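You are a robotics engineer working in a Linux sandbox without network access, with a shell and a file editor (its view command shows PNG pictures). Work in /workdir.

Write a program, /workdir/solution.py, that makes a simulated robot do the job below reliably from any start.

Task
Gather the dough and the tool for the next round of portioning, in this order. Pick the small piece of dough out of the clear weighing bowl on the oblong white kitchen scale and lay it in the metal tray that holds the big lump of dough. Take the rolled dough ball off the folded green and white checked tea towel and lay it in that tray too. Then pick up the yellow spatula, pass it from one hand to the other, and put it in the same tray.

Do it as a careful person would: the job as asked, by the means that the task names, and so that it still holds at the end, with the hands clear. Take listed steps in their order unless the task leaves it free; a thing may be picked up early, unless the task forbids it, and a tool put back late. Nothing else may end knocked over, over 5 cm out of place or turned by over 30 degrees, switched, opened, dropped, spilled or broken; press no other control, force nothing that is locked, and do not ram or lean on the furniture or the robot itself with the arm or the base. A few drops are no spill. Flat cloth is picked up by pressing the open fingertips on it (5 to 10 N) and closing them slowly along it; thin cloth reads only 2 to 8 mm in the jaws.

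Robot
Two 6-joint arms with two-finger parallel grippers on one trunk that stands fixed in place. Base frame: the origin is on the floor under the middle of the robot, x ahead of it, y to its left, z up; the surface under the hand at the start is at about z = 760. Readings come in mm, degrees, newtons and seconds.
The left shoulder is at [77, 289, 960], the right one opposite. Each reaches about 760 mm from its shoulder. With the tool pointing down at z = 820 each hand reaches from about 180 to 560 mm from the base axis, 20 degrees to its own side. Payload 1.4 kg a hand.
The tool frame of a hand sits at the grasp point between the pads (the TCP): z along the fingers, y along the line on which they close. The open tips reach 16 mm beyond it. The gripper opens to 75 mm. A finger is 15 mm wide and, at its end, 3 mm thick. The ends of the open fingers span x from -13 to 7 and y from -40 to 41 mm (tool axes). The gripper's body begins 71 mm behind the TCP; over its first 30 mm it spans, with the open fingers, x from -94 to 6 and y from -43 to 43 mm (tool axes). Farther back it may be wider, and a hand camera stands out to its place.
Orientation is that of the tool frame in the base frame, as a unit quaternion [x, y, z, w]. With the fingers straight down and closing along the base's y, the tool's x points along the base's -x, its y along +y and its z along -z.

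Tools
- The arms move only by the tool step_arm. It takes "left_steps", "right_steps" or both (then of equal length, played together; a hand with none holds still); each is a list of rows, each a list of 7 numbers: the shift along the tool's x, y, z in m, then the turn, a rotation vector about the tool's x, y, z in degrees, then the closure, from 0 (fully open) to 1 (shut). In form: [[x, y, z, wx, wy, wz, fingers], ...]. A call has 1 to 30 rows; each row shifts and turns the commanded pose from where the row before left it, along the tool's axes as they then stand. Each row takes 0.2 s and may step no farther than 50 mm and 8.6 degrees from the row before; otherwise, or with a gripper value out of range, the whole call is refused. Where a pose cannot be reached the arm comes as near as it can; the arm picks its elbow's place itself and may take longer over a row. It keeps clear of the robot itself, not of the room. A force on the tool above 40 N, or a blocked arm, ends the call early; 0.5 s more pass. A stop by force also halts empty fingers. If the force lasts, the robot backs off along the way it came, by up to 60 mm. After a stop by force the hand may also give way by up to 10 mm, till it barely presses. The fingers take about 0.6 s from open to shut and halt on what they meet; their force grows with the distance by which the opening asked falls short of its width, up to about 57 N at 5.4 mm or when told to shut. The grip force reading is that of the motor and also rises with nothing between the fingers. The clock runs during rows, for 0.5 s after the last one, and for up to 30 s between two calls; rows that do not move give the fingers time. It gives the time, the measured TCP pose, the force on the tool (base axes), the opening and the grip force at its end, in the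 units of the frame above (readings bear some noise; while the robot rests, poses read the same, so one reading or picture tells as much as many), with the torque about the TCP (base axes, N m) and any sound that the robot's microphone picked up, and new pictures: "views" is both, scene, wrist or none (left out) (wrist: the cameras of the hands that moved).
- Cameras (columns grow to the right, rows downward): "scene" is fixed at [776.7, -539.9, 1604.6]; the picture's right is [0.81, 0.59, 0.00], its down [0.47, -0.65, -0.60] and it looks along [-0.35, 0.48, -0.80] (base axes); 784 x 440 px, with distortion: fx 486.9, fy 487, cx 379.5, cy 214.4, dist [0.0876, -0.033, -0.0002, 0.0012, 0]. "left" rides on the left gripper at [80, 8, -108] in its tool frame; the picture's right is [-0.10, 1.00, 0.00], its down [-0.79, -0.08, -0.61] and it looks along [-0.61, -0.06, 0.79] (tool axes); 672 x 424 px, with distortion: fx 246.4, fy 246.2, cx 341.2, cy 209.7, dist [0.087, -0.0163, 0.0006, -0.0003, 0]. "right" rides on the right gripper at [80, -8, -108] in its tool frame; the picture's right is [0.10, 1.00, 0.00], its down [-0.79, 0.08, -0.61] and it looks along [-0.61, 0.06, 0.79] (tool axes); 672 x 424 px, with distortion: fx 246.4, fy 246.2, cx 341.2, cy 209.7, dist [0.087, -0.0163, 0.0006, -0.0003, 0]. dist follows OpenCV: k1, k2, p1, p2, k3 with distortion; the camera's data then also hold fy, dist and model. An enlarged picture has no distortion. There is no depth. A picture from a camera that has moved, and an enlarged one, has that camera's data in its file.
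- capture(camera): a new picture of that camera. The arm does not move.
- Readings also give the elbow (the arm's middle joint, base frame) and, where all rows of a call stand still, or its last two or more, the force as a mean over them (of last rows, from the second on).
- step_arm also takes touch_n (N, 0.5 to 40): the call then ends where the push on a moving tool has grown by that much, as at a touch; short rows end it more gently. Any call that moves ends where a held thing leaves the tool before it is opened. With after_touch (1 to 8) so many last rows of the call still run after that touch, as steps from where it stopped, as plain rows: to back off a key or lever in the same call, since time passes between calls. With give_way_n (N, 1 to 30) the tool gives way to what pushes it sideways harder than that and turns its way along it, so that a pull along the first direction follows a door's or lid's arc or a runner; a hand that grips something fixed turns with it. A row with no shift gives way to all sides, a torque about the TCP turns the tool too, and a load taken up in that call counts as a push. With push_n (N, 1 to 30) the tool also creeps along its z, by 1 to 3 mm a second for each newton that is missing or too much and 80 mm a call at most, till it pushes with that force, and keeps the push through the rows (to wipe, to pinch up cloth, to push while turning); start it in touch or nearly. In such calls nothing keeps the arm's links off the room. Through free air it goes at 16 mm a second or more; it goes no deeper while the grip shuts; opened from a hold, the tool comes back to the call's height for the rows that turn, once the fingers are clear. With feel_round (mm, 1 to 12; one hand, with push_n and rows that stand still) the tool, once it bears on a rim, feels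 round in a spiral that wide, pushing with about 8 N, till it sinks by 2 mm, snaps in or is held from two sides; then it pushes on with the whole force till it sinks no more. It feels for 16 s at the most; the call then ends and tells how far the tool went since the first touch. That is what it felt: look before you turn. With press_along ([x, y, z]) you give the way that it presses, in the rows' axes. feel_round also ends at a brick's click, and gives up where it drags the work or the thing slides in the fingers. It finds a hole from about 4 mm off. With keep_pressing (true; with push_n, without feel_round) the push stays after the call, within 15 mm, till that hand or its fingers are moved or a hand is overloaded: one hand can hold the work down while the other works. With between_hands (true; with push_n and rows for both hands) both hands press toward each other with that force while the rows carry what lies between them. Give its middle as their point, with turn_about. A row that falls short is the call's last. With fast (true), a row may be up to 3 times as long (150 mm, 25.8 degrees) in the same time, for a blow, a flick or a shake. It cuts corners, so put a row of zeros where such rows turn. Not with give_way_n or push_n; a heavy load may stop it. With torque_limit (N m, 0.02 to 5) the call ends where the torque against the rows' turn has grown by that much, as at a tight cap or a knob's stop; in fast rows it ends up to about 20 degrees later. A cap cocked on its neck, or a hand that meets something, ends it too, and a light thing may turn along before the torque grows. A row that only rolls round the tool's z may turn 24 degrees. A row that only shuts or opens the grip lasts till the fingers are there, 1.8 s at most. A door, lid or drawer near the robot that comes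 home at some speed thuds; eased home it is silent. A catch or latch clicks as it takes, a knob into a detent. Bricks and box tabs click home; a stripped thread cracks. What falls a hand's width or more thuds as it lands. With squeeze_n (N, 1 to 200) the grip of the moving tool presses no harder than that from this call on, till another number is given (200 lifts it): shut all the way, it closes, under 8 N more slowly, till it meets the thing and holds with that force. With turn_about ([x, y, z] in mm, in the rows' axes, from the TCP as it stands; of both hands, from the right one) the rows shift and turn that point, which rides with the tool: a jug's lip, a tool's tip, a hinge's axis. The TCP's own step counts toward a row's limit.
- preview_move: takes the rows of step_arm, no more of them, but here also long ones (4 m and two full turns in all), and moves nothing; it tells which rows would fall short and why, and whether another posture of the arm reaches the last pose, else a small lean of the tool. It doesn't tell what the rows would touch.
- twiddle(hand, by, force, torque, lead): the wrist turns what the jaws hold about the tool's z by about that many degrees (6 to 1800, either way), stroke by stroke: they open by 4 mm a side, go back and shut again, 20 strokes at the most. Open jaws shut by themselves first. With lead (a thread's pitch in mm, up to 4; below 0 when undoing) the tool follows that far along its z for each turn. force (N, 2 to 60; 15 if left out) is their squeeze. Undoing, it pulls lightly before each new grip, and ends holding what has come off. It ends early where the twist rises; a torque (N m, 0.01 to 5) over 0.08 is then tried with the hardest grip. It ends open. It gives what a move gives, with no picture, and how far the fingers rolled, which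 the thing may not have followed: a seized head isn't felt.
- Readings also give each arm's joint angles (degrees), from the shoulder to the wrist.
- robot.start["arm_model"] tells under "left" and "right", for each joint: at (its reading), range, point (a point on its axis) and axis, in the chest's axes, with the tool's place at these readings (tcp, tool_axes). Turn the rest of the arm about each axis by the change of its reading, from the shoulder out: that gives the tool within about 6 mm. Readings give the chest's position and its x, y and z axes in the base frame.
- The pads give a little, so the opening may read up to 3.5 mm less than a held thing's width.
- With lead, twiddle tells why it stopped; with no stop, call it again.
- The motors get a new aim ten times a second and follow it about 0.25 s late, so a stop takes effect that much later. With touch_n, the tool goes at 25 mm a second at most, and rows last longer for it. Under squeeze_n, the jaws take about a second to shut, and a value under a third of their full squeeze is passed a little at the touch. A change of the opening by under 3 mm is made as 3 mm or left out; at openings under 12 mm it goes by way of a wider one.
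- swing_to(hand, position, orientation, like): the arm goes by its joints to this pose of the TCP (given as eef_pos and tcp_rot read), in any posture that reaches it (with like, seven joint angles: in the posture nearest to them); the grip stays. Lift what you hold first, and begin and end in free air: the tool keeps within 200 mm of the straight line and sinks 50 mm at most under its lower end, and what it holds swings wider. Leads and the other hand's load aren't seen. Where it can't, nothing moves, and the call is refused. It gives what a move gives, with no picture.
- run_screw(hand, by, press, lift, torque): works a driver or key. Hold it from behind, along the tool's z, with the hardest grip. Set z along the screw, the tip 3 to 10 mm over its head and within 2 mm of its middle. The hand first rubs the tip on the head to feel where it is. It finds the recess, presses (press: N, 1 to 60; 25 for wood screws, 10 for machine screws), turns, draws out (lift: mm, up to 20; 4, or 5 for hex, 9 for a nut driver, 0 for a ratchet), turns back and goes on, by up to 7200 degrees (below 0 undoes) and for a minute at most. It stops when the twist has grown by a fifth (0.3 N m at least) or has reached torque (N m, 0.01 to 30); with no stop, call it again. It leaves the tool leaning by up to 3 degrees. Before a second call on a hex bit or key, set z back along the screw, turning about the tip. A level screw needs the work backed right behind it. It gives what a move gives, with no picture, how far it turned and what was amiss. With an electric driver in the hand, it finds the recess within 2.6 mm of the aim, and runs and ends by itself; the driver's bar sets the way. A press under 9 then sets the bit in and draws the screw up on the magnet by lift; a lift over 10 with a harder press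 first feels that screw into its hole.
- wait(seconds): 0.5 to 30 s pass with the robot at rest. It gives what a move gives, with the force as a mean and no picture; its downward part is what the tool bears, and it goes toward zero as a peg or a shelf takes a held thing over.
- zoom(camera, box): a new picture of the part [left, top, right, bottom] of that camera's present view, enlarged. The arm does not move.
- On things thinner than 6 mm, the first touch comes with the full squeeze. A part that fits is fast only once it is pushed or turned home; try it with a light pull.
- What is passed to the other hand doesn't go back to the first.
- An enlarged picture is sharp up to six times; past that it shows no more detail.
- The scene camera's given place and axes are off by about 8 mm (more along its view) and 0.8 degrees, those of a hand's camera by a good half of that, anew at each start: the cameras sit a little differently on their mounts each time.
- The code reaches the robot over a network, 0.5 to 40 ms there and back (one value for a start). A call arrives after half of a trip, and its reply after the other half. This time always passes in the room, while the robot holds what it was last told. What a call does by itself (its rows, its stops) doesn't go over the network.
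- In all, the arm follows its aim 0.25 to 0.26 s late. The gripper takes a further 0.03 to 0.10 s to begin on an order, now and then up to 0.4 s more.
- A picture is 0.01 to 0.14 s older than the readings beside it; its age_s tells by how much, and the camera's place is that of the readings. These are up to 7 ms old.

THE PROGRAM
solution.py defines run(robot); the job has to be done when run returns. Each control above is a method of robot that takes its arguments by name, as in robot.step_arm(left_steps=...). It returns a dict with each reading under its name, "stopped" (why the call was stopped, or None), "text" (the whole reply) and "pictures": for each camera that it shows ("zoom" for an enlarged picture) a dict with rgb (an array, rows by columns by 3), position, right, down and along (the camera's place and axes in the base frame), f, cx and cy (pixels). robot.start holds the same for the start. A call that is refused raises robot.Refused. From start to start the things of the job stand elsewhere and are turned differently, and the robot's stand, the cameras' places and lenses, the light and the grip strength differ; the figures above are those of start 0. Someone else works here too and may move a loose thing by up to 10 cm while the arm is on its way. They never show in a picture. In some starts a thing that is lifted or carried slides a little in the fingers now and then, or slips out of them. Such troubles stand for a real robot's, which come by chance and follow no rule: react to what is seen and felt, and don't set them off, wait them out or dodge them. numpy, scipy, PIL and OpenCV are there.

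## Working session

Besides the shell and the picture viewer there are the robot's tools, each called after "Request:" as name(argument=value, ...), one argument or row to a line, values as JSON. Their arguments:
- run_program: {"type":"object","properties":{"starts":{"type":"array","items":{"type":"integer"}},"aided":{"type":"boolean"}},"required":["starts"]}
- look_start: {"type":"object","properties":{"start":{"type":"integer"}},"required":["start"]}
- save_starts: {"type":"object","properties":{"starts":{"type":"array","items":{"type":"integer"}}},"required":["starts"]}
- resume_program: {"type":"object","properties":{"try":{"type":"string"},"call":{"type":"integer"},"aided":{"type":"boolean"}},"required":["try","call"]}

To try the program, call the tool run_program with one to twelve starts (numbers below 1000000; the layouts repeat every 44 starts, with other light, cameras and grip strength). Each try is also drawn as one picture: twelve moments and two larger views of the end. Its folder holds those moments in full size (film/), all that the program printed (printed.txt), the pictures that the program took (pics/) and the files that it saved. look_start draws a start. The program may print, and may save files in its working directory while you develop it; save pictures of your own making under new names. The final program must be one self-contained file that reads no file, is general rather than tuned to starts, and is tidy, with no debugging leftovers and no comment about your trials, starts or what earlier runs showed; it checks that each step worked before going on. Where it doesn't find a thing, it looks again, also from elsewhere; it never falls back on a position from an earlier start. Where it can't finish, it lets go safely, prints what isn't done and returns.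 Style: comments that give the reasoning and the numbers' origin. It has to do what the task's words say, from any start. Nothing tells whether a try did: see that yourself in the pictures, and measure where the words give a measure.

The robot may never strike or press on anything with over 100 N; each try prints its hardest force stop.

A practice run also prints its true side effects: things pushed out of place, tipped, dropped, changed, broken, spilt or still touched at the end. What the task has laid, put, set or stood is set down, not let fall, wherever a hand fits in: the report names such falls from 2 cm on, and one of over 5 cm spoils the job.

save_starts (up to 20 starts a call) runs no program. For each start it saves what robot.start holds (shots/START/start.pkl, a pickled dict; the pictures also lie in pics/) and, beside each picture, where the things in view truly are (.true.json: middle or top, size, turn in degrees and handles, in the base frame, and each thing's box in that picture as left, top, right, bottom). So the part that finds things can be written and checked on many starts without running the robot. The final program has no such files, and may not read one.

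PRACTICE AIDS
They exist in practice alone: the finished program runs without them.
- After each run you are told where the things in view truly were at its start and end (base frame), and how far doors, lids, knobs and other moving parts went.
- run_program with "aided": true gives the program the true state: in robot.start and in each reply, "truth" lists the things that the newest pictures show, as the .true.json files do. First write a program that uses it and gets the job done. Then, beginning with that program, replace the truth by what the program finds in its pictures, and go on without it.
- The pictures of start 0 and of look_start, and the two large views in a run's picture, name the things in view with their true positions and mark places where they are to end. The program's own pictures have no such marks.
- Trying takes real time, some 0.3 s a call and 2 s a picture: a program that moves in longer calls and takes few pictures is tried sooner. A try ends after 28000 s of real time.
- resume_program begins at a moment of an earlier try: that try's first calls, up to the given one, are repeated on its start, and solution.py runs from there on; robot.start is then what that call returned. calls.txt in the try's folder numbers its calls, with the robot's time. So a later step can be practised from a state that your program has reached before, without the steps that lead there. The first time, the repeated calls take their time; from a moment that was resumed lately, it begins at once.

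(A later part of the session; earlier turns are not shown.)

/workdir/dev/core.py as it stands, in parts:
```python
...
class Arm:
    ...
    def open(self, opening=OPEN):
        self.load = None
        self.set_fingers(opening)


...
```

```bash
cd /workdir; cat src/h_bench.py
```

```text
# ---------------------------------------------------------------- getting to know the table

# Level, tilts, lean and roll of the looks that calibrate a hand. They differ in every wrist joint,
# and keep the tips 60 mm above the bowl, the tallest thing within reach.
STANCES = [(TABLE + 210, (0, 10), 0, [0]), (TABLE + 180, (20, 30), 15, [45]),
           (TABLE + 180, (10, 20, 30), -15, [-45]), (TABLE + 240, (20, 30, 40), 0, [0]),
           (TABLE + 180, (0, 10, 20), 0, [80]), (TABLE + 180, (0, 10, 20), 0, [-80])]


class Bench:
    """The arms, the cameras and what is known about the table."""

    def __init__(self, robot):
        self.calibration = Calibration(robot.start)
        self.arms = {hand: Arm(robot, self.calibration, hand) for hand in SIDE}
        self.eyes = Eyes(robot, self.calibration, self.arms)
        self.room, self.tray = Room(), None
        self.first = {name: self.eyes.take(name, picture)
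                      for name, picture in robot.start["pictures"].items()}
        self.views = []                # those of the survey

    def other(self, arm):
        return self.arms[OTHER[arm.hand]]

    @staticmethod
    def parking(arm):
        """Out to the side and up: clear of the other arm's way and of the scene camera's view."""
        place = arm_base(arm.hand) + [163, 163 * SIDE[arm.hand], 60]
        return place, pointing(arm.hand, place)

    def parked(self, arm):
        return arm.miss(self.parking(arm)) < 40

    def park(self, *arms):
        for arm in arms:
            if not self.parked(arm):
                travel(arm, self.room, self.parking(arm))
                if arm.load is None and arm.closure:
                    arm.open()

    def move(self, arm, pose):
        self.park(self.other(arm))
        travel(arm, self.room, pose)

    def withdraw(self):
        """After a mishap, draw the empty hands out of whatever they are near."""
        for arm in self.arms.values():
            if arm.load is None and not self.parked(arm):
                arm.open(max(arm.opening, HANDLE_OPENING))
                arm.go(backed(arm.pose, 25), pace=10)
                self.park(arm)

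    def overview(self):
        self.park(*self.arms.values())
        return self.eyes.look("scene")

    def look_at(self, arm, place, radius, height=165, veil=None):
        """A view from above of a place, and as far as possible of a circle round it."""
        points = place + np.vstack([radius * CIRCLE, 30 * CIRCLE, 15 * CIRCLE])
        tilts = range(0, 51, 10)
        self.move(arm, plan_look(arm, self.first[arm.hand], points, TABLE + height, tilts))
        return self.eyes.look(arm.hand, veil)

    def look_round(self, near=None):
        """Views from one place after another, for as long as they are asked for."""
        yield self.overview()
        sweep = [(arm, arm_base(arm.hand) * [1, 1, 0] + [out * cos(a), out * sin(a), TABLE])
                 for arm in self.arms.values() for out in (330, 560) for a in (-60, -20, 20, 60)]
        if near is not None:
            sweep.sort(key=lambda stop: np.linalg.norm(stop[1] - near))
            sweep = [(sweep[0][0], near)] + sweep[:5]
        for arm, place in sweep:
            yield self.look_at(arm, place, 130)

    def calibrate(self):
        """Let each hand look at the landmarks until its errors are known."""
        self.park(*self.arms.values())
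        self.views.append(self.eyes.take("scene"))
        self.eyes.learn(self.views[0])
        if len(self.calibration.marks) < 5:
            raise Trouble("the scene camera shows neither the towel nor the dough balls")
        # Balls that merge in the scene's picture are worth a look too. The hand that is nearer
        # goes first, and finds more landmarks for the other.
        dough = [spot.at(TRAY_FLOOR) for spot in self.views[0].spots if spot.kind == "dough"]
        for hand in sorted(SIDE, reverse=bool(self.calibration.marks[:, 1].mean() < 0)):
            arm, views, fresh = self.arms[hand], [], [self.first[hand]]
            for stance in STANCES:
                sights = np.vstack([self.calibration.marks, *dough])
                self.move(arm, plan_look(arm, self.first[hand], sights, *stance))
                fresh.append(self.eyes.take(hand))
                if not views and len(fresh) < 4:
                    continue
                if not views:
                    self.eyes.find_fingertips(fresh)
                for view in sorted(fresh, key=lambda v: -sum(spot.whole for spot in v.spots)):
                    self.eyes.learn(view)
                views, fresh = views + fresh, []
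                if sum(len(view.paired) >= 5 for view in views) >= 3:
                    break
            if self.calibration.doubt(hand) > 2.5:
                raise Trouble(f"the {hand} hand's camera recognises nothing on the table")
            self.views += views
        self.eyes.refreshed(self.views)

    def search(self, what, find):
        """What find(views) makes of the survey's views, with more of them if it needs more."""
        more = self.look_round()
        while (found := find(self.views)) is None:
            self.views.append(next(more, None))
            if self.views[-1] is None:
                raise Trouble(f"{what} is nowhere to be seen")
        return found

    def survey(self):
        self.calibrate()
        self.tray = self.search("the tray with the lump of dough", find_work_tray)
        self.room.trays = [self.tray]
        marks, kinds = self.calibration.marks, np.array(self.calibration.kinds)
        balls = marks[(kinds == "dough") & (marks[:, 2] < TOWEL + 5) & ~self.tray.holds(marks)]
        if len(balls) > 3:
            self.room.trays += filter(None, [find_tray(self.views, np.median(balls, 0))])
        self.room.checks = marks[kinds == "check"]
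        self.room.redraw()

    def loose_dough(self, view):
        """The bits of dough within reach that are no part of a tray's stock, as (blob, middle)."""
        for blob in view.spots:
            if blob.kind != "dough":
                continue
            middle, bowl = blob.at(BOWL_FLOOR + DOUGH_MIDDLE), self.room.bowl
            reach = min(np.linalg.norm((middle - arm_base(hand))[:2]) for hand in SIDE)
            if bowl is None or BOWL.share(*own_plane(bowl, middle)) > 0.8:
                middle = blob.at((TOWEL if on_towel(blob) else TRAY_FLOOR) + DOUGH_MIDDLE)
            # A ball's radius is 13 mm, a piece's 11 to 16. The bowl's rim may hide half of it,
            # and a grip may spread it.
            if reach < 740 and 7 < blob.size(middle[2]) < 27 and not any(
                    tray.stocked(middle) for tray in self.room.trays):
                yield blob, middle

    def bowl_round(self, view, place):
        """The lie of a bowl round a place, and its rim's score if it stands clear of the trays."""
        lie, score = BOWL.fit([view], place, 85)
        return lie, score * all(TRAY.share(*own_plane(tray.lie, lie)) > 1.3
                                for tray in self.room.trays)

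    def find_bowl(self, views):
        """The bowl's lie, and the place of the piece that lies alone in it."""
        for view in views:
            found = []
            for blob, middle in self.loose_dough(view):
                place = blob.at(BOWL_FLOOR + DOUGH_MIDDLE)
                if (steepness(unit(place - view.pose[0])) > 20 and not on_towel(blob)
                        and not in_company(blob) and not self.tray.holds(middle)):
                    found.append((*self.bowl_round(view, place), place))
            lie, score, place = max(found, key=lambda f: f[1], default=(None, 0, None))
            if score > 0.3:            # less than for a tray, as a clear rim is faint
                return lie, place
        return None

    def find_ball(self, views):
        return next((middle for view in views for blob, middle in self.loose_dough(view)
                     if on_towel(blob)), None)

    def tray_has_moved(self, views):
        """Check the work tray's lie, and follow it if its rim shows clearly better elsewhere."""
        stayed = TRAY.fit(views, self.tray.lie, 4)[1]
        lie, score = TRAY.follow(views, self.tray.lie, 110)
        if score < max(0.35, 1.5 * stayed):
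            return False
        self.tray.lie = lie
        self.room.redraw()
        return True


def find_tray(views, inside):
    """The tray round a point. A true rim scores over 0.5, chance edges under 0.4."""
    for view in views:
        lie, score = TRAY.fit([view], inside, 125)
        if score > 0.42:
            return Tray(lie, views)
    return None


def find_work_tray(views):
    """The tray round the lump, the only dough that covers a disc of 20 mm radius in all views."""
    x, y = np.meshgrid(np.arange(50.0, 900, 3), np.arange(-800.0, 800, 3))
    points = np.stack([x, y, 0 * x + TRAY_FLOOR + 15], -1)
    shown = np.array([view.shows(points) for view in views])
    dough = np.array([view.sample(ndimage.binary_closing(view.dough, iterations=2), points)
                      for view in views]) * shown
    radii = 3 * ndimage.distance_transform_edt((dough.sum(0) > 0.75 * shown.sum(0))
                                               & (shown.sum(0) >= 2))
    return find_tray(views, points[radii == radii.max()][0]) if radii.max() > 20 else None
```

```bash
cd /workdir; cat src/c_calib.py
```

```text
# ---------------------------------------------------------------- calibration
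# A hand lies some degrees and up to 20 mm from where it is read, and the cameras sit askew.
# A Kalman filter estimates these errors together with the places of landmarks (bits of dough,
# the towel's checks, the spatula's ends): every picture that shows some of them improves both.

GATE = 14.0                            # 99.9 % of the chi-square distribution in two dimensions

# Standard deviations. A camera's turn (3) and shift (3) on its mount come first in both.
SCENE_ERRORS = np.array([0.55] * 3 + [4.5, 4.5, 9.0])
ARM_ERRORS = np.array([0.35] * 3 + [3.0, 3.0, 7.0]
                      + [1.0, 1.0, 1.0, 3.5, 3.5, 3.5]      # joint offsets
                      + [0.0, 0.05, 0.2, 0.2, 0.0, 0.0]     # give, degrees per N m
                      + [0.5, 0.5, 0.0, 10.0, 6.0, 6.0])    # turn and shift of the arm's base
MOUNT, OFFSETS, GIVE, BASE = slice(0, 6), slice(6, 12), slice(12, 18), slice(18, 24)
USUAL_GIVE = np.array([0.0, 0.04, 0.6, 0.25, 0.0, 0.0])
PLAY = np.array([0.13] * 3 + [0.5] * 3)        # how far the gears let a hand stray at one reading
# What the model leaves out, as a drift for each 100 degrees that the joints travel.
DRIFT = np.r_[np.zeros(6), [0.05] * 3, [0.2] * 3, np.zeros(9), [0.7] * 3]


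def small_pose(errors):
    return errors[3:], Rotation.from_rotvec(errors[:3], degrees=True).as_matrix()


def bearings(rays):
    """Two numbers for a ray that stay close to angles in radians all over a wide picture."""
    return 2 * rays[..., :2] / (1 + rays[..., 2:])


def bearings_of(points, camera):
    return bearings(unit((points - camera[0]) @ camera[1]))


def pair_up(expected, cov, seen, rarity):
    """The likeliest pairing of expected bearings (n, 2; covariance cov) with seen ones (m, 2).

    Balls and checks lie in grids, so the nearest is often the wrong one. Each plausible first
    pair is therefore tried; it narrows down the others, which are then added, the best first.
    A pair scores its log odds against chance, to which rarity (n, m) adds what the spot is worth.
    """
    n = len(expected)

    def gains(mean, cov, rarity):
        blocks = cov.reshape(n, 2, n, 2)[range(n), :, range(n)] + 1e-12 * np.eye(2)
        off = seen[None] - mean[:, None]
        chi2 = np.einsum("nmi,nij,nmj->nm", off, np.linalg.inv(blocks), off)
        odds = rarity - 0.5 * (chi2 + np.linalg.slogdet(2 * np.pi * blocks)[1][:, None])
        return np.where(chi2 < GATE, odds, -np.inf)

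    first, pairings = gains(expected, cov, rarity), []
    for pair in map(tuple, np.argwhere(first > -np.inf)):
        mean, left, free, odds, score, pairs = expected, cov, rarity.copy(), first, 0.0, []
        best = (-np.inf, [])
        while odds[pair] > -np.inf:    # a poor pair may yet lead on to many good ones
            mark, spot = pair
            rows = slice(2 * mark, 2 * mark + 2)
            gain = left[:, rows] @ np.linalg.inv(left[rows, rows])
            mean = mean + (gain @ (seen[spot] - mean[mark])).reshape(n, 2)
            left = left - gain @ left[rows]
            free[mark], free[:, spot] = -np.inf, -np.inf
            score, pairs = score + odds[pair], pairs + [pair]
            best = max(best, (score, pairs))
            odds = gains(mean, left, free)
            pair = np.unravel_index(odds.argmax(), odds.shape)
        pairings.append(best)
    best, pairs = max(pairings, default=(0.0, []))
    rival = max((score for score, others in pairings
                 if len(set(others) & set(pairs)) < len(others) / 2), default=0.0)
    return pairs if best > max(rival, 0.0) + 3 else []


def rarity_of(spot):
    """The log of the solid angle that a spot has to itself among those of its kind."""
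    apart = [np.linalg.norm(other.ray - spot.ray) for other in spot.view.spots
             if other.kind == spot.kind and other is not spot]
    return 2 * np.log(min(apart + [0.5]))


def slopes(function, x):
    """The derivatives of a function's result by each entry of x, along a new last axis."""
    value = function(x)
    return np.stack([function(x + step) - value for step in 1e-3 * np.eye(len(x))], -1) / 1e-3


class Calibration:
    PARTS = {"scene": slice(0, 6), "left": slice(6, 30), "right": slice(30, 54)}
    MARKS = 54                         # where the landmarks' places begin in the state

    def __init__(self, start):
        self.state = np.zeros(self.MARKS)
        self.cov = np.diag(np.r_[SCENE_ERRORS, ARM_ERRORS, ARM_ERRORS] ** 2)
        self.last_joints = {hand: joints_read(start, hand) for hand in SIDE}
        self.mount = {name: camera_pose(picture) for name, picture in start["pictures"].items()}
        for hand, q in self.last_joints.items():
            self.mount[hand] = chained(undone(forward_kinematics(hand, q)), self.mount[hand])
        self.kinds, self.sizes, self.blurs = [], [], []      # one entry for each landmark

    @property
    def marks(self):
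        return self.state[self.MARKS:].reshape(-1, 3)

    def errors(self, name):
        return self.state[self.PARTS[name]]

    def doubt(self, hand):
        """How uncertain the wrist's offsets still are, in degrees."""
        return np.sqrt(self.cov.diagonal()[self.PARTS[hand]][OFFSETS][3:].max())

    @staticmethod
    def base_error(hand, errors):
        shift, rot = small_pose(errors[BASE])
        return shift + arm_base(hand) - rot @ arm_base(hand), rot

    @staticmethod
    def joint_error(q, errors):
        return errors[OFFSETS] + (USUAL_GIVE + errors[GIVE]) * gravity_torques(q)

    def true_pose(self, hand, q, errors=None):
        """Where the hand really is when its joints read q."""
        errors = self.errors(hand) if errors is None else errors
        return chained(self.base_error(hand, errors),
                       forward_kinematics(hand, q + self.joint_error(q, errors)))

    def joints_for(self, hand, pose):
        """What the joints read when the hand is really at a pose (or at each of a stack)."""
        errors = self.errors(hand)
        true = inverse_kinematics(hand, chained(undone(self.base_error(hand, errors)), pose))
        return true - self.joint_error(true - self.joint_error(true, errors), errors)

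    def mounted(self, name, errors=None):
        """A camera's pose on its hand, or the scene camera's in the room."""
        errors = self.errors(name) if errors is None else errors
        return chained(self.mount[name], small_pose(errors[MOUNT]))

    def camera(self, view, errors=None):
        if view.camera == "scene":
            return self.mounted("scene", errors)
        return chained(self.true_pose(view.camera, view.joints, errors),
                       self.mounted(view.camera, errors))

    def add_mark(self, spot, level, level_error):
        """Make a landmark of a spot whose level is known; sight() then has to pin it down."""
        self.state = np.r_[self.state, spot.at(level)]
        self.cov = np.pad(self.cov, (0, 3))
        self.cov[-3:, -3:] = np.diag([50.0, 50.0, level_error]) ** 2
        self.kinds.append(spot.kind)
        self.sizes.append(spot.size(level))
        # The middle of a ball shows alike from all sides, that of other things within 1 mm.
        self.blurs.append(0.4 if spot.kind == "dough" and spot.slimness < 1.15 else 1.0)
        return len(self.kinds) - 1

    def forget(self, mark):
        self.kinds[mark] = None

    def plausible(self, jacobian, noise, surprise):
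        cov = jacobian @ self.cov @ jacobian.T + noise
        return surprise @ np.linalg.solve(cov, surprise) < GATE * len(surprise) / 2

    def corrected(self, jacobian, noise, surprise):
        """The Kalman step: the new state and covariance."""
        cov = jacobian @ self.cov @ jacobian.T + noise
        gain = np.linalg.solve(cov, jacobian @ self.cov).T
        return self.state + gain @ surprise, self.cov - gain @ cov @ gain.T

    def expect(self, view, state):
        """The landmarks' bearings, linearised at a state: values, Jacobian and noise."""
        part, marks = self.PARTS[view.camera], state[self.MARKS:].reshape(-1, 3)
        camera, n = self.camera(view, state[part]), len(marks)
        by_errors = slopes(lambda e: bearings_of(marks, self.camera(view, e)).ravel(), state[part])
        by_places = slopes(lambda shift: bearings_of(marks + shift, camera), np.zeros(3))
        jacobian = np.zeros((2 * n, len(state)))
        jacobian[:, part], jacobian[:, self.MARKS:] = by_errors, block_diag(*by_places)
        play = by_errors[:, MOUNT] * PLAY * (view.camera != "scene")
        blur = np.hypot(self.blurs / np.linalg.norm(marks - camera[0], axis=1), 0.4 / view.f)
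        expected = bearings_of(marks, camera) + (jacobian @ (self.state - state)).reshape(n, 2)
        return expected, jacobian, play @ play.T + np.diag(np.repeat(blur, 2) ** 2)

    def sight(self, view, given=None):
        """Take in a view's spots, paired with landmarks as given or else as is likeliest."""
        spots = list(given.values()) if given else [s for s in view.spots if s.whole]
        if not spots or not self.kinds:
            return
        if view.camera != "scene":
            part = np.arange(self.MARKS)[self.PARTS[view.camera]]
            travel = np.linalg.norm(view.joints - self.last_joints[view.camera])
            self.cov[part, part] += DRIFT ** 2 * travel / 100
            self.last_joints[view.camera] = view.joints
        view.pose = self.camera(view)
        away = self.marks - view.pose[0]
        sizes = np.outer(np.linalg.norm(away, axis=1), [s.radius for s in spots])
        allowed = np.array([[s.kind == kind and (kind != "dough" or 0.8 < size / own < 1.25)
                             for s, size in zip(spots, row)]
                            for kind, own, row in zip(self.kinds, self.sizes, sizes)])
        allowed &= (unit(away) @ view.pose[1][:, 2] > 0.3)[:, None]
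        rarity = np.where(allowed, [rarity_of(spot) for spot in spots], -np.inf)
        seen, state = bearings(np.array([s.ray for s in spots])), self.state
        unsure = view.camera != "scene" and self.doubt(view.camera) > 2.5
        for _ in range(3 if unsure else 2):    # a hand's first picture may be 8 degrees off
            expected, jacobian, noise = self.expect(view, state)
            pairs = [(mark, i) for i, mark in enumerate(given)] if given else pair_up(
                expected, jacobian @ self.cov @ jacobian.T + noise, seen, rarity)
            # Until a hand's errors are known, balls and checks have to be five to be told
            # apart. The spatula's ends can't be mistaken, so they count three each.
            proof = sum(1 if spots[i].kind in ("dough", "check") else 3 for _, i in pairs)
            if proof < (5 if unsure and not given else 1):
                return
            marks, which = np.array(pairs).T
            rows = (2 * marks[:, None] + [0, 1]).ravel()
            surprise = (seen[which] - expected[marks]).ravel()
            step = jacobian[rows], noise[np.ix_(rows, rows)], surprise
            if given and not self.plausible(*step):
                return
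            state, cov = self.corrected(*step)
        self.state, self.cov = state, cov
        view.paired.update({mark: spots[i] for mark, i in pairs})
        view.pose = self.camera(view)

    def sight_own(self, hand, point, ray):
        """Take in the ray on which a hand's camera sees a point of that same hand."""
        def expected(errors):
            return bearings_of(point, self.mounted(hand, errors))

        jacobian = np.zeros((2, len(self.state)))
        jacobian[:, self.PARTS[hand]] = slopes(expected, self.errors(hand))
        noise = np.eye(2) * 0.003 ** 2         # three quarters of a pixel
        surprise = bearings(ray) - expected(self.errors(hand))
        if self.plausible(jacobian, noise, surprise):
            self.state, self.cov = self.corrected(jacobian, noise, surprise)
```

```bash
cd /workdir; cat src/e_eyes.py; cat src/d_find.py
```

```text
# ---------------------------------------------------------------- looking

# The beam that carries the arms overhangs the table.
BEAM_FRONT, BEAM_END, BEAM_TOP = 157.0, 433.0, 853.0
BEAM = block((-76, BEAM_FRONT), (-BEAM_END, BEAM_END), (787, BEAM_TOP), step=25)


def off_beam(points):
    """How far points are from the beam or the space under it; below 0, how deep they are in."""
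    beyond = np.stack([points[..., 0] - BEAM_FRONT, abs(points[..., 1]) - BEAM_END,
                       points[..., 2] - BEAM_TOP], -1)
    return np.linalg.norm(beyond.clip(0), axis=-1) + beyond.max(-1).clip(None, 0)


def behind_beam(cameras, points):
    """Whether the beam hides, or all but hides, each point from each of some places above."""
    away = cameras[:, None] - points
    return off_beam(points + away * (BEAM_TOP - points[:, 2:]) / away[..., 2:]) < 6


def on_towel(spot):
    """Whether green checks show on a ring round a bit of dough."""
    rings = spot.at(TOWEL + DOUGH_MIDDLE) + np.vstack([25 * CIRCLE, 30 * CIRCLE, 35 * CIRCLE])
    return spot.view.sample(spot.view.green, rings).mean() > 0.1


def in_company(spot):
    """Whether a bit of dough is one of several, as are the balls in their tray."""
    place = spot.at(TRAY_FLOOR + DOUGH_MIDDLE)
    return sum(s.kind == "dough" and s.miss(place) < 90 for s in spot.view.spots) >= 3


class Eyes:
    """Takes the pictures and keeps the calibration up to date with them."""

    def __init__(self, robot, calibration, arms):
        self.robot, self.calibration, self.arms = robot, calibration, arms
        self.white = {name: white_of(p["rgb"]) for name, p in robot.start["pictures"].items()}

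    def take(self, camera, picture=None, veil=None):
        """A new view (or one of a picture just taken), not yet used for the calibration."""
        if picture is None and camera in self.arms:
            self.arms[camera].rest()
        picture = picture or self.robot.capture(camera=camera)["pictures"][camera]
        joints = self.arms[camera].joints if camera in self.arms else None
        view = View(camera, joints, picture, self.white[camera])
        view.pose = self.calibration.camera(view)
        for hand, arm in self.arms.items():
            if camera in (hand, "scene"):
                for part in hand_parts(arm.opening):
                    view.cover(view.hidden, placed(arm.pose, part))
        view.cover(view.hidden, BEAM)
        if veil is not None:
            view.unveil(veil)
        view.spots = dough_blobs(view) + towel_checks(view)
        return view

    def look(self, camera, veil=None):
        view = self.take(camera, veil=veil)
        self.calibration.sight(view)
        return view

    def refreshed(self, views):
        """Earlier views, placed by the calibration as it now stands."""
        for view in views:
            view.pose = self.calibration.camera(view)
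        return views

    def learn(self, view):
        """Use a view of the undisturbed table, and make landmarks of what is new in it."""
        calibration = self.calibration
        view.pose = calibration.camera(view)
        rough = view.camera != "scene" and calibration.doubt(view.camera) > 2.5
        play = (5, 5, 20, 30, 30, 20) if rough else (1, 1, 20, 30, 30, 4)
        spatula = find_spatula(view, play=play)
        if spatula is not None and view.shows(placed(spatula, SPATULA_ENDS)).all():
            rays = unit((placed(spatula, SPATULA_ENDS) - view.pose[0]) @ view.pose[1])
            view.spots += [Spot(kind, view, ray) for kind, ray in zip(("blade", "ring"), rays)]
        calibration.sight(view)
        if view.camera != "scene" and len(view.paired) < 2:
            return
        new = {}
        for spot in view.spots:
            level = self.level_of(spot)
            known = calibration.marks[[kind == spot.kind for kind in calibration.kinds]]
            if spot.whole and level and (spot.miss(known) > 16).all():
                new[calibration.add_mark(spot, *level)] = spot
        if new:
            calibration.sight(view, new)

    @staticmethod
    def level_of(spot):
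        """A spot's level and the doubt in it, if its kind and surroundings tell them."""
        if spot.kind == "check":
            return TOWEL - 6, 2.0       # the cloth's middle lies lower than its folds
        if spot.kind != "dough":
            return SPATULA_LEVEL + SPATULA_ENDS[int(spot.kind == "ring"), 2], 0.8
        level = TRAY_FLOOR + DOUGH_MIDDLE
        if spot.slimness > 1.3 or not 11 < spot.size(level) < 16.5:
            return None
        if on_towel(spot):
            return TOWEL + DOUGH_MIDDLE, 1.5
        return (level, 1.0) if in_company(spot) else None

    def find_fingertips(self, views):
        """Fix the camera's place on its hand by the open fingers, which stay dark in all views."""
        view, hand = views[0], views[0].camera
        brightest = np.max([v.grey / np.percentile(v.grey, 85) for v in views], 0).clip(0, 0.7)
        for sign in (-1, 1):
            view.pose = self.calibration.mounted(hand)
            points = finger(OPEN, sign)
            end = points[points[:, 2] > -12]
            tip = end[end[:, 2] > 5].mean(0)
            # The finger's end as it should look, drawn eight times as fine, and sought 24 px round.
            corner = view.pixels(tip).astype(int) - [14, 20]
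            outline = cv2.convexHull(((view.pixels(end) - corner + 0.5) * 8).astype("i"))
            drawing = cv2.fillConvexPoly(np.ones((256, 224), np.float32), outline, 0)
            drawing = cv2.resize(drawing, (28, 32), interpolation=cv2.INTER_AREA)
            left, top = corner - 24
            window = brightest[top:top + 80, left:left + 76].astype(np.float32)
            match = cv2.matchTemplate(window, drawing, cv2.TM_CCOEFF_NORMED)
            _, likeness, _, best = cv2.minMaxLoc(ndimage.zoom(match, 193 / 49))
            if likeness > 0.8:
                seen = view.rays(view.pixels(tip) + np.array(best) / 4 - 24)[0]
                self.calibration.sight_own(hand, tip, seen)
        self.refreshed(views)


# ---------------------------------------------------------------- the things and their shapes
# Sizes are measured from top-down pictures. A thing that lies level has a "lie": x, y and yaw.

def level_pose(lie, z):
    return np.array([lie[0], lie[1], z]), turn(Z, lie[2])


def own_plane(lie, points):
    """The x and y of points in a level thing's own frame."""
    return ((points[..., :2] - lie[:2]) @ turn(Z, lie[2])[:2, :2]).T


# The spatula's frame: the origin in the middle of its length, x toward the ring, z up.
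SPATULA_LEVEL = TABLE + 3.5            # the handle is 7 thick and 11.6 wide
SPATULA_ENDS = np.array([[-91.5, 0, -2.0], [77.5, 0, 0]])     # blade's tip, ring's middle
SPATULA = np.vstack([block((-91, -17), (-20, 20), (-3.5, 0)),         # blade
                     block((-17, 65), (-6, 6), (-3.5, 3.5)),          # handle
                     block((65, 91), (-12, 12), (-3.5, 3.5))])        # ring


def off_spatula(origin, rays):
    """By how much rays from one origin (all in the spatula's frame) miss it; below 0 they hit."""
    def crossing(z):
        return (origin + rays * (z - origin[2]) / rays[:, 2:]).T[:2]

    def off_box(x, y, start, end, half_width, corner):
        x, y = abs(x - (start + end) / 2) - (end - start) / 2 + corner, abs(y) - half_width + corner
        return np.hypot(x.clip(0), y.clip(0)) + np.maximum(x, y).clip(None, 0) - corner

    misses = []
    for face in (-1, 1):
        x, y = crossing(-2 + 1.3 * face)
        misses.append(off_box(x, y, -91.5, -16.5, 20, np.where(x < -55, 15, 5)))
        misses.append(off_box(*crossing(3.5 * face), -41, 66, 5.8, 0))
        x, y = crossing(1.5 * face)
        misses.append(abs(np.hypot(x - 77.5, y) - 10.4) - 3.1)
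    return np.min(misses, 0)


def yellow_outline(view, keep):
    """Rays through the edge of the yellow patches, where keep(rays) holds and nothing cuts them."""
    edge = view.yellow & ~ndimage.binary_erosion(view.yellow)
    rows, columns = np.nonzero(edge & ~ndimage.binary_dilation(view.hidden, iterations=2))
    if not len(rows):
        return np.zeros((0, 3))
    rays = view.rays(np.column_stack([columns, rows]))
    rays = rays[keep(rays)]
    return rays[::len(rays) // 400 + 1]


def fit_spatula(view, rays, guess, play, nudge=0 * X):
    """Fit the spatula to an outline, near a guess and within play (3 turns, 3 shifts).

    The search begins a nudge away from the guess. Returns the pose and the share of the outline
    that it explains.
    """
    def misses(x):
        origin, rot = chained(undone(chained(guess, small_pose(x[:6] * play))), view.pose)
        pixel = np.linalg.norm(origin) / view.f
        return off_spatula(origin, rays @ rot.T) / pixel + 0.7 + 0.25 * x[6]

    def weighed(x, width):
        # The edges of things in front of it fall inside the outline, so big misses count little.
        # Neighbouring pixels err alike, so each counts as a third.
        miss = misses(x)
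        return np.r_[np.sign(miss) * width * np.sqrt(np.log1p((miss / width) ** 2)) / 3, x]

    x = np.r_[0 * X, nudge / play[3:], 0]      # the last is by how much blur has fattened it
    for width in (6.0, 1.0):
        x = least_squares(weighed, x, args=(width,), max_nfev=25, ftol=1e-4).x
    return chained(guess, small_pose(x[:6] * play)), np.mean(abs(misses(x)) < 2)


def follow_spatula(view, guess, play):
    """The spatula's pose near a guess, or None if the view doesn't bear that out."""
    origin, rot = chained(undone(guess), view.pose)
    rays = yellow_outline(view, lambda r: off_spatula(origin, r @ rot.T) < 30)
    if len(rays) < 60:
        return None
    # If the guess is off by half the handle's width, the fit may cling to the wrong edge.
    fits = []
    for nudge in (0 * X, 8 * Y, -8 * Y, 8 * X, -8 * X):
        fits.append(fit_spatula(view, rays, guess, play, nudge))
        if fits[-1][1] > 0.9:
            break
    pose, share = max(fits, key=lambda fit: fit[1])
    return pose if share > 0.7 else None


def find_spatula(view, level=SPATULA_LEVEL, play=(1, 1, 20, 30, 30, 3)):
    """The pose of the spatula, lying about level, or None."""
    labels, _ = ndimage.label(ndimage.binary_dilation(view.yellow, iterations=2))
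    found = ndimage.value_indices(labels * view.yellow, ignore_value=0).values()
    for rows, columns in sorted(found, key=lambda patch: -len(patch[0]))[:2]:
        points = view.on_level(view.rays(np.column_stack([columns, rows])), level)
        middle = points.mean(0)
        axis = np.linalg.svd(points - middle, full_matrices=False)[2][0]
        along = (points - middle) @ axis
        rays = yellow_outline(view, lambda r: np.linalg.norm(
            view.on_level(r, level) - middle, axis=1) < 170)
        if len(rays) < 50 or not 70 < np.ptp(along) < 260:
            continue
        # Either end may be the blade, and either may be hidden.
        guesses = [(middle + axis * (end - 91 * np.sign(end)),
                    turn(Z, atan2(axis[1], axis[0]) + flip)) for flip in (0, 180)
                   for end in (along.min(), along.max())[:1 if np.ptp(along) > 170 else 2]]
        pose, share = max((fit_spatula(view, rays, guess, play) for guess in guesses),
                          key=lambda fit: fit[1])
        if share > 0.75:
            return pose
    return None


class Rim:
    """The outline of a tray's or bowl's rim: a superellipse of some power at some level."""

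    def __init__(self, half_length, half_width, power, level):
        self.half, self.power, self.level = np.array([half_length, half_width]), power, level
        angles = np.arange(0, 360, 2.5)
        points = np.array([cos(angles), sin(angles)])
        self.points = (points / self.share(*points)).T
        dx, dy = (np.roll(self.points, 1, 0) - np.roll(self.points, -1, 0)).T
        self.normals = atan2(dx, -dy)
        self.period = 90 if half_length == half_width else 180

    def share(self, x, y):
        """How far out points of its own plane lie: 0 in the middle, 1 at the rim."""
        return (abs(x / self.half[0]) ** self.power
                + abs(y / self.half[1]) ** self.power) ** (1 / self.power)

    def edges(self, views, around, reach):
        """A top-down map (1 mm) of the edges at the rim's level: e ** (2i * their direction)."""
        x, y = np.meshgrid(*[np.arange(-reach, reach + 1.0)] * 2, indexing="ij")
        points = np.stack([x + around[0], y + around[1], 0 * x + self.level], -1)
        total, count = 0, 0
        for view in views:
            image = np.log(view.sample(view.grey, points) + 0.1)
            gx, gy = (ndimage.gaussian_filter(image, 1.0, order=o) for o in ((1, 0), (0, 1)))
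            edge = ndimage.gaussian_filter((gx + 1j * gy) ** 2, 1.3)
            # Faint edges count nearly as much as strong ones; 1 % of brightness per mm is half.
            shown = ndimage.binary_erosion(view.shows(points), iterations=3)
            total, count = total + shown * edge / (abs(edge) + 0.01 ** 2), count + shown
        return total / np.maximum(count, 1)

    def fit(self, views, inside, reach):
        """The lie within reach of a point at which most of the rim shows, and a score up to 1."""
        span = int(reach + np.linalg.norm(self.points, axis=1).max()) + 15
        edges = self.edges(views, inside, span)

        def best(image, shifts, yaws):
            scores = []
            for yaw in yaws:
                points = self.points @ turn(Z, yaw)[:2, :2].T
                x, y = np.rint(shifts.T[:, :, None] + points.T[:, None] + span).astype(int)
                agreement = (image[x, y] * np.exp(-2j * np.radians(self.normals + yaw))).real
                scores.append((agreement * abs(agreement) ** 2).mean(1))
            scores = np.array(scores)
            return [(scores[i, j], shifts[j], yaws[i]) for i, j in enumerate(scores.argmax(1))]

        def square(half, step):
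            return np.column_stack(combinations(*[np.arange(-half, half + 0.1, step)] * 2))

        blurred = ndimage.gaussian_filter(edges, 1.5)
        rough = best(blurred, square(reach, 4), range(0, self.period, 3))
        fine = [fit for _, shift, yaw in sorted(rough, key=lambda fit: -fit[0])[:6]
                for fit in best(edges, shift + square(4, 1), yaw + np.arange(-1.5, 2, 0.5))]
        score, shift, yaw = max(fine, key=lambda fit: fit[0])
        return np.r_[inside[:2] + shift, yaw], score

    def follow(self, views, lie, reach):
        """Fit it near a lie. Of the yaws that look alike, this gives the nearest."""
        found, score = self.fit(views, lie, reach)
        found[2] -= self.period * round((found[2] - lie[2]) / self.period)
        return found, score


TRAY = Rim(144.0, 144.0, 30, TABLE + 27)
BOWL = Rim(124.0, 90.5, 2.8, TABLE + 104)
```

```bash
cd /workdir; python - <<'E'
from PIL import Image
import glob
fs=['004_scene','007_right','011_right','015_right','000_left','020_left','024_left','028_left','032_left','036_left','041_left','000_right']
W,H=660,400
m=Image.new('RGB',(W*3,H*4))
for i,f in enumerate(fs):
    m.paste(Image.open(f'runs/062_start43/pics/{f}.png').convert('RGB').resize((W,H)),((i%3)*W,(i//3)*H))
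m.save('dev/m2.png')
E
```

```text
(no output)
```

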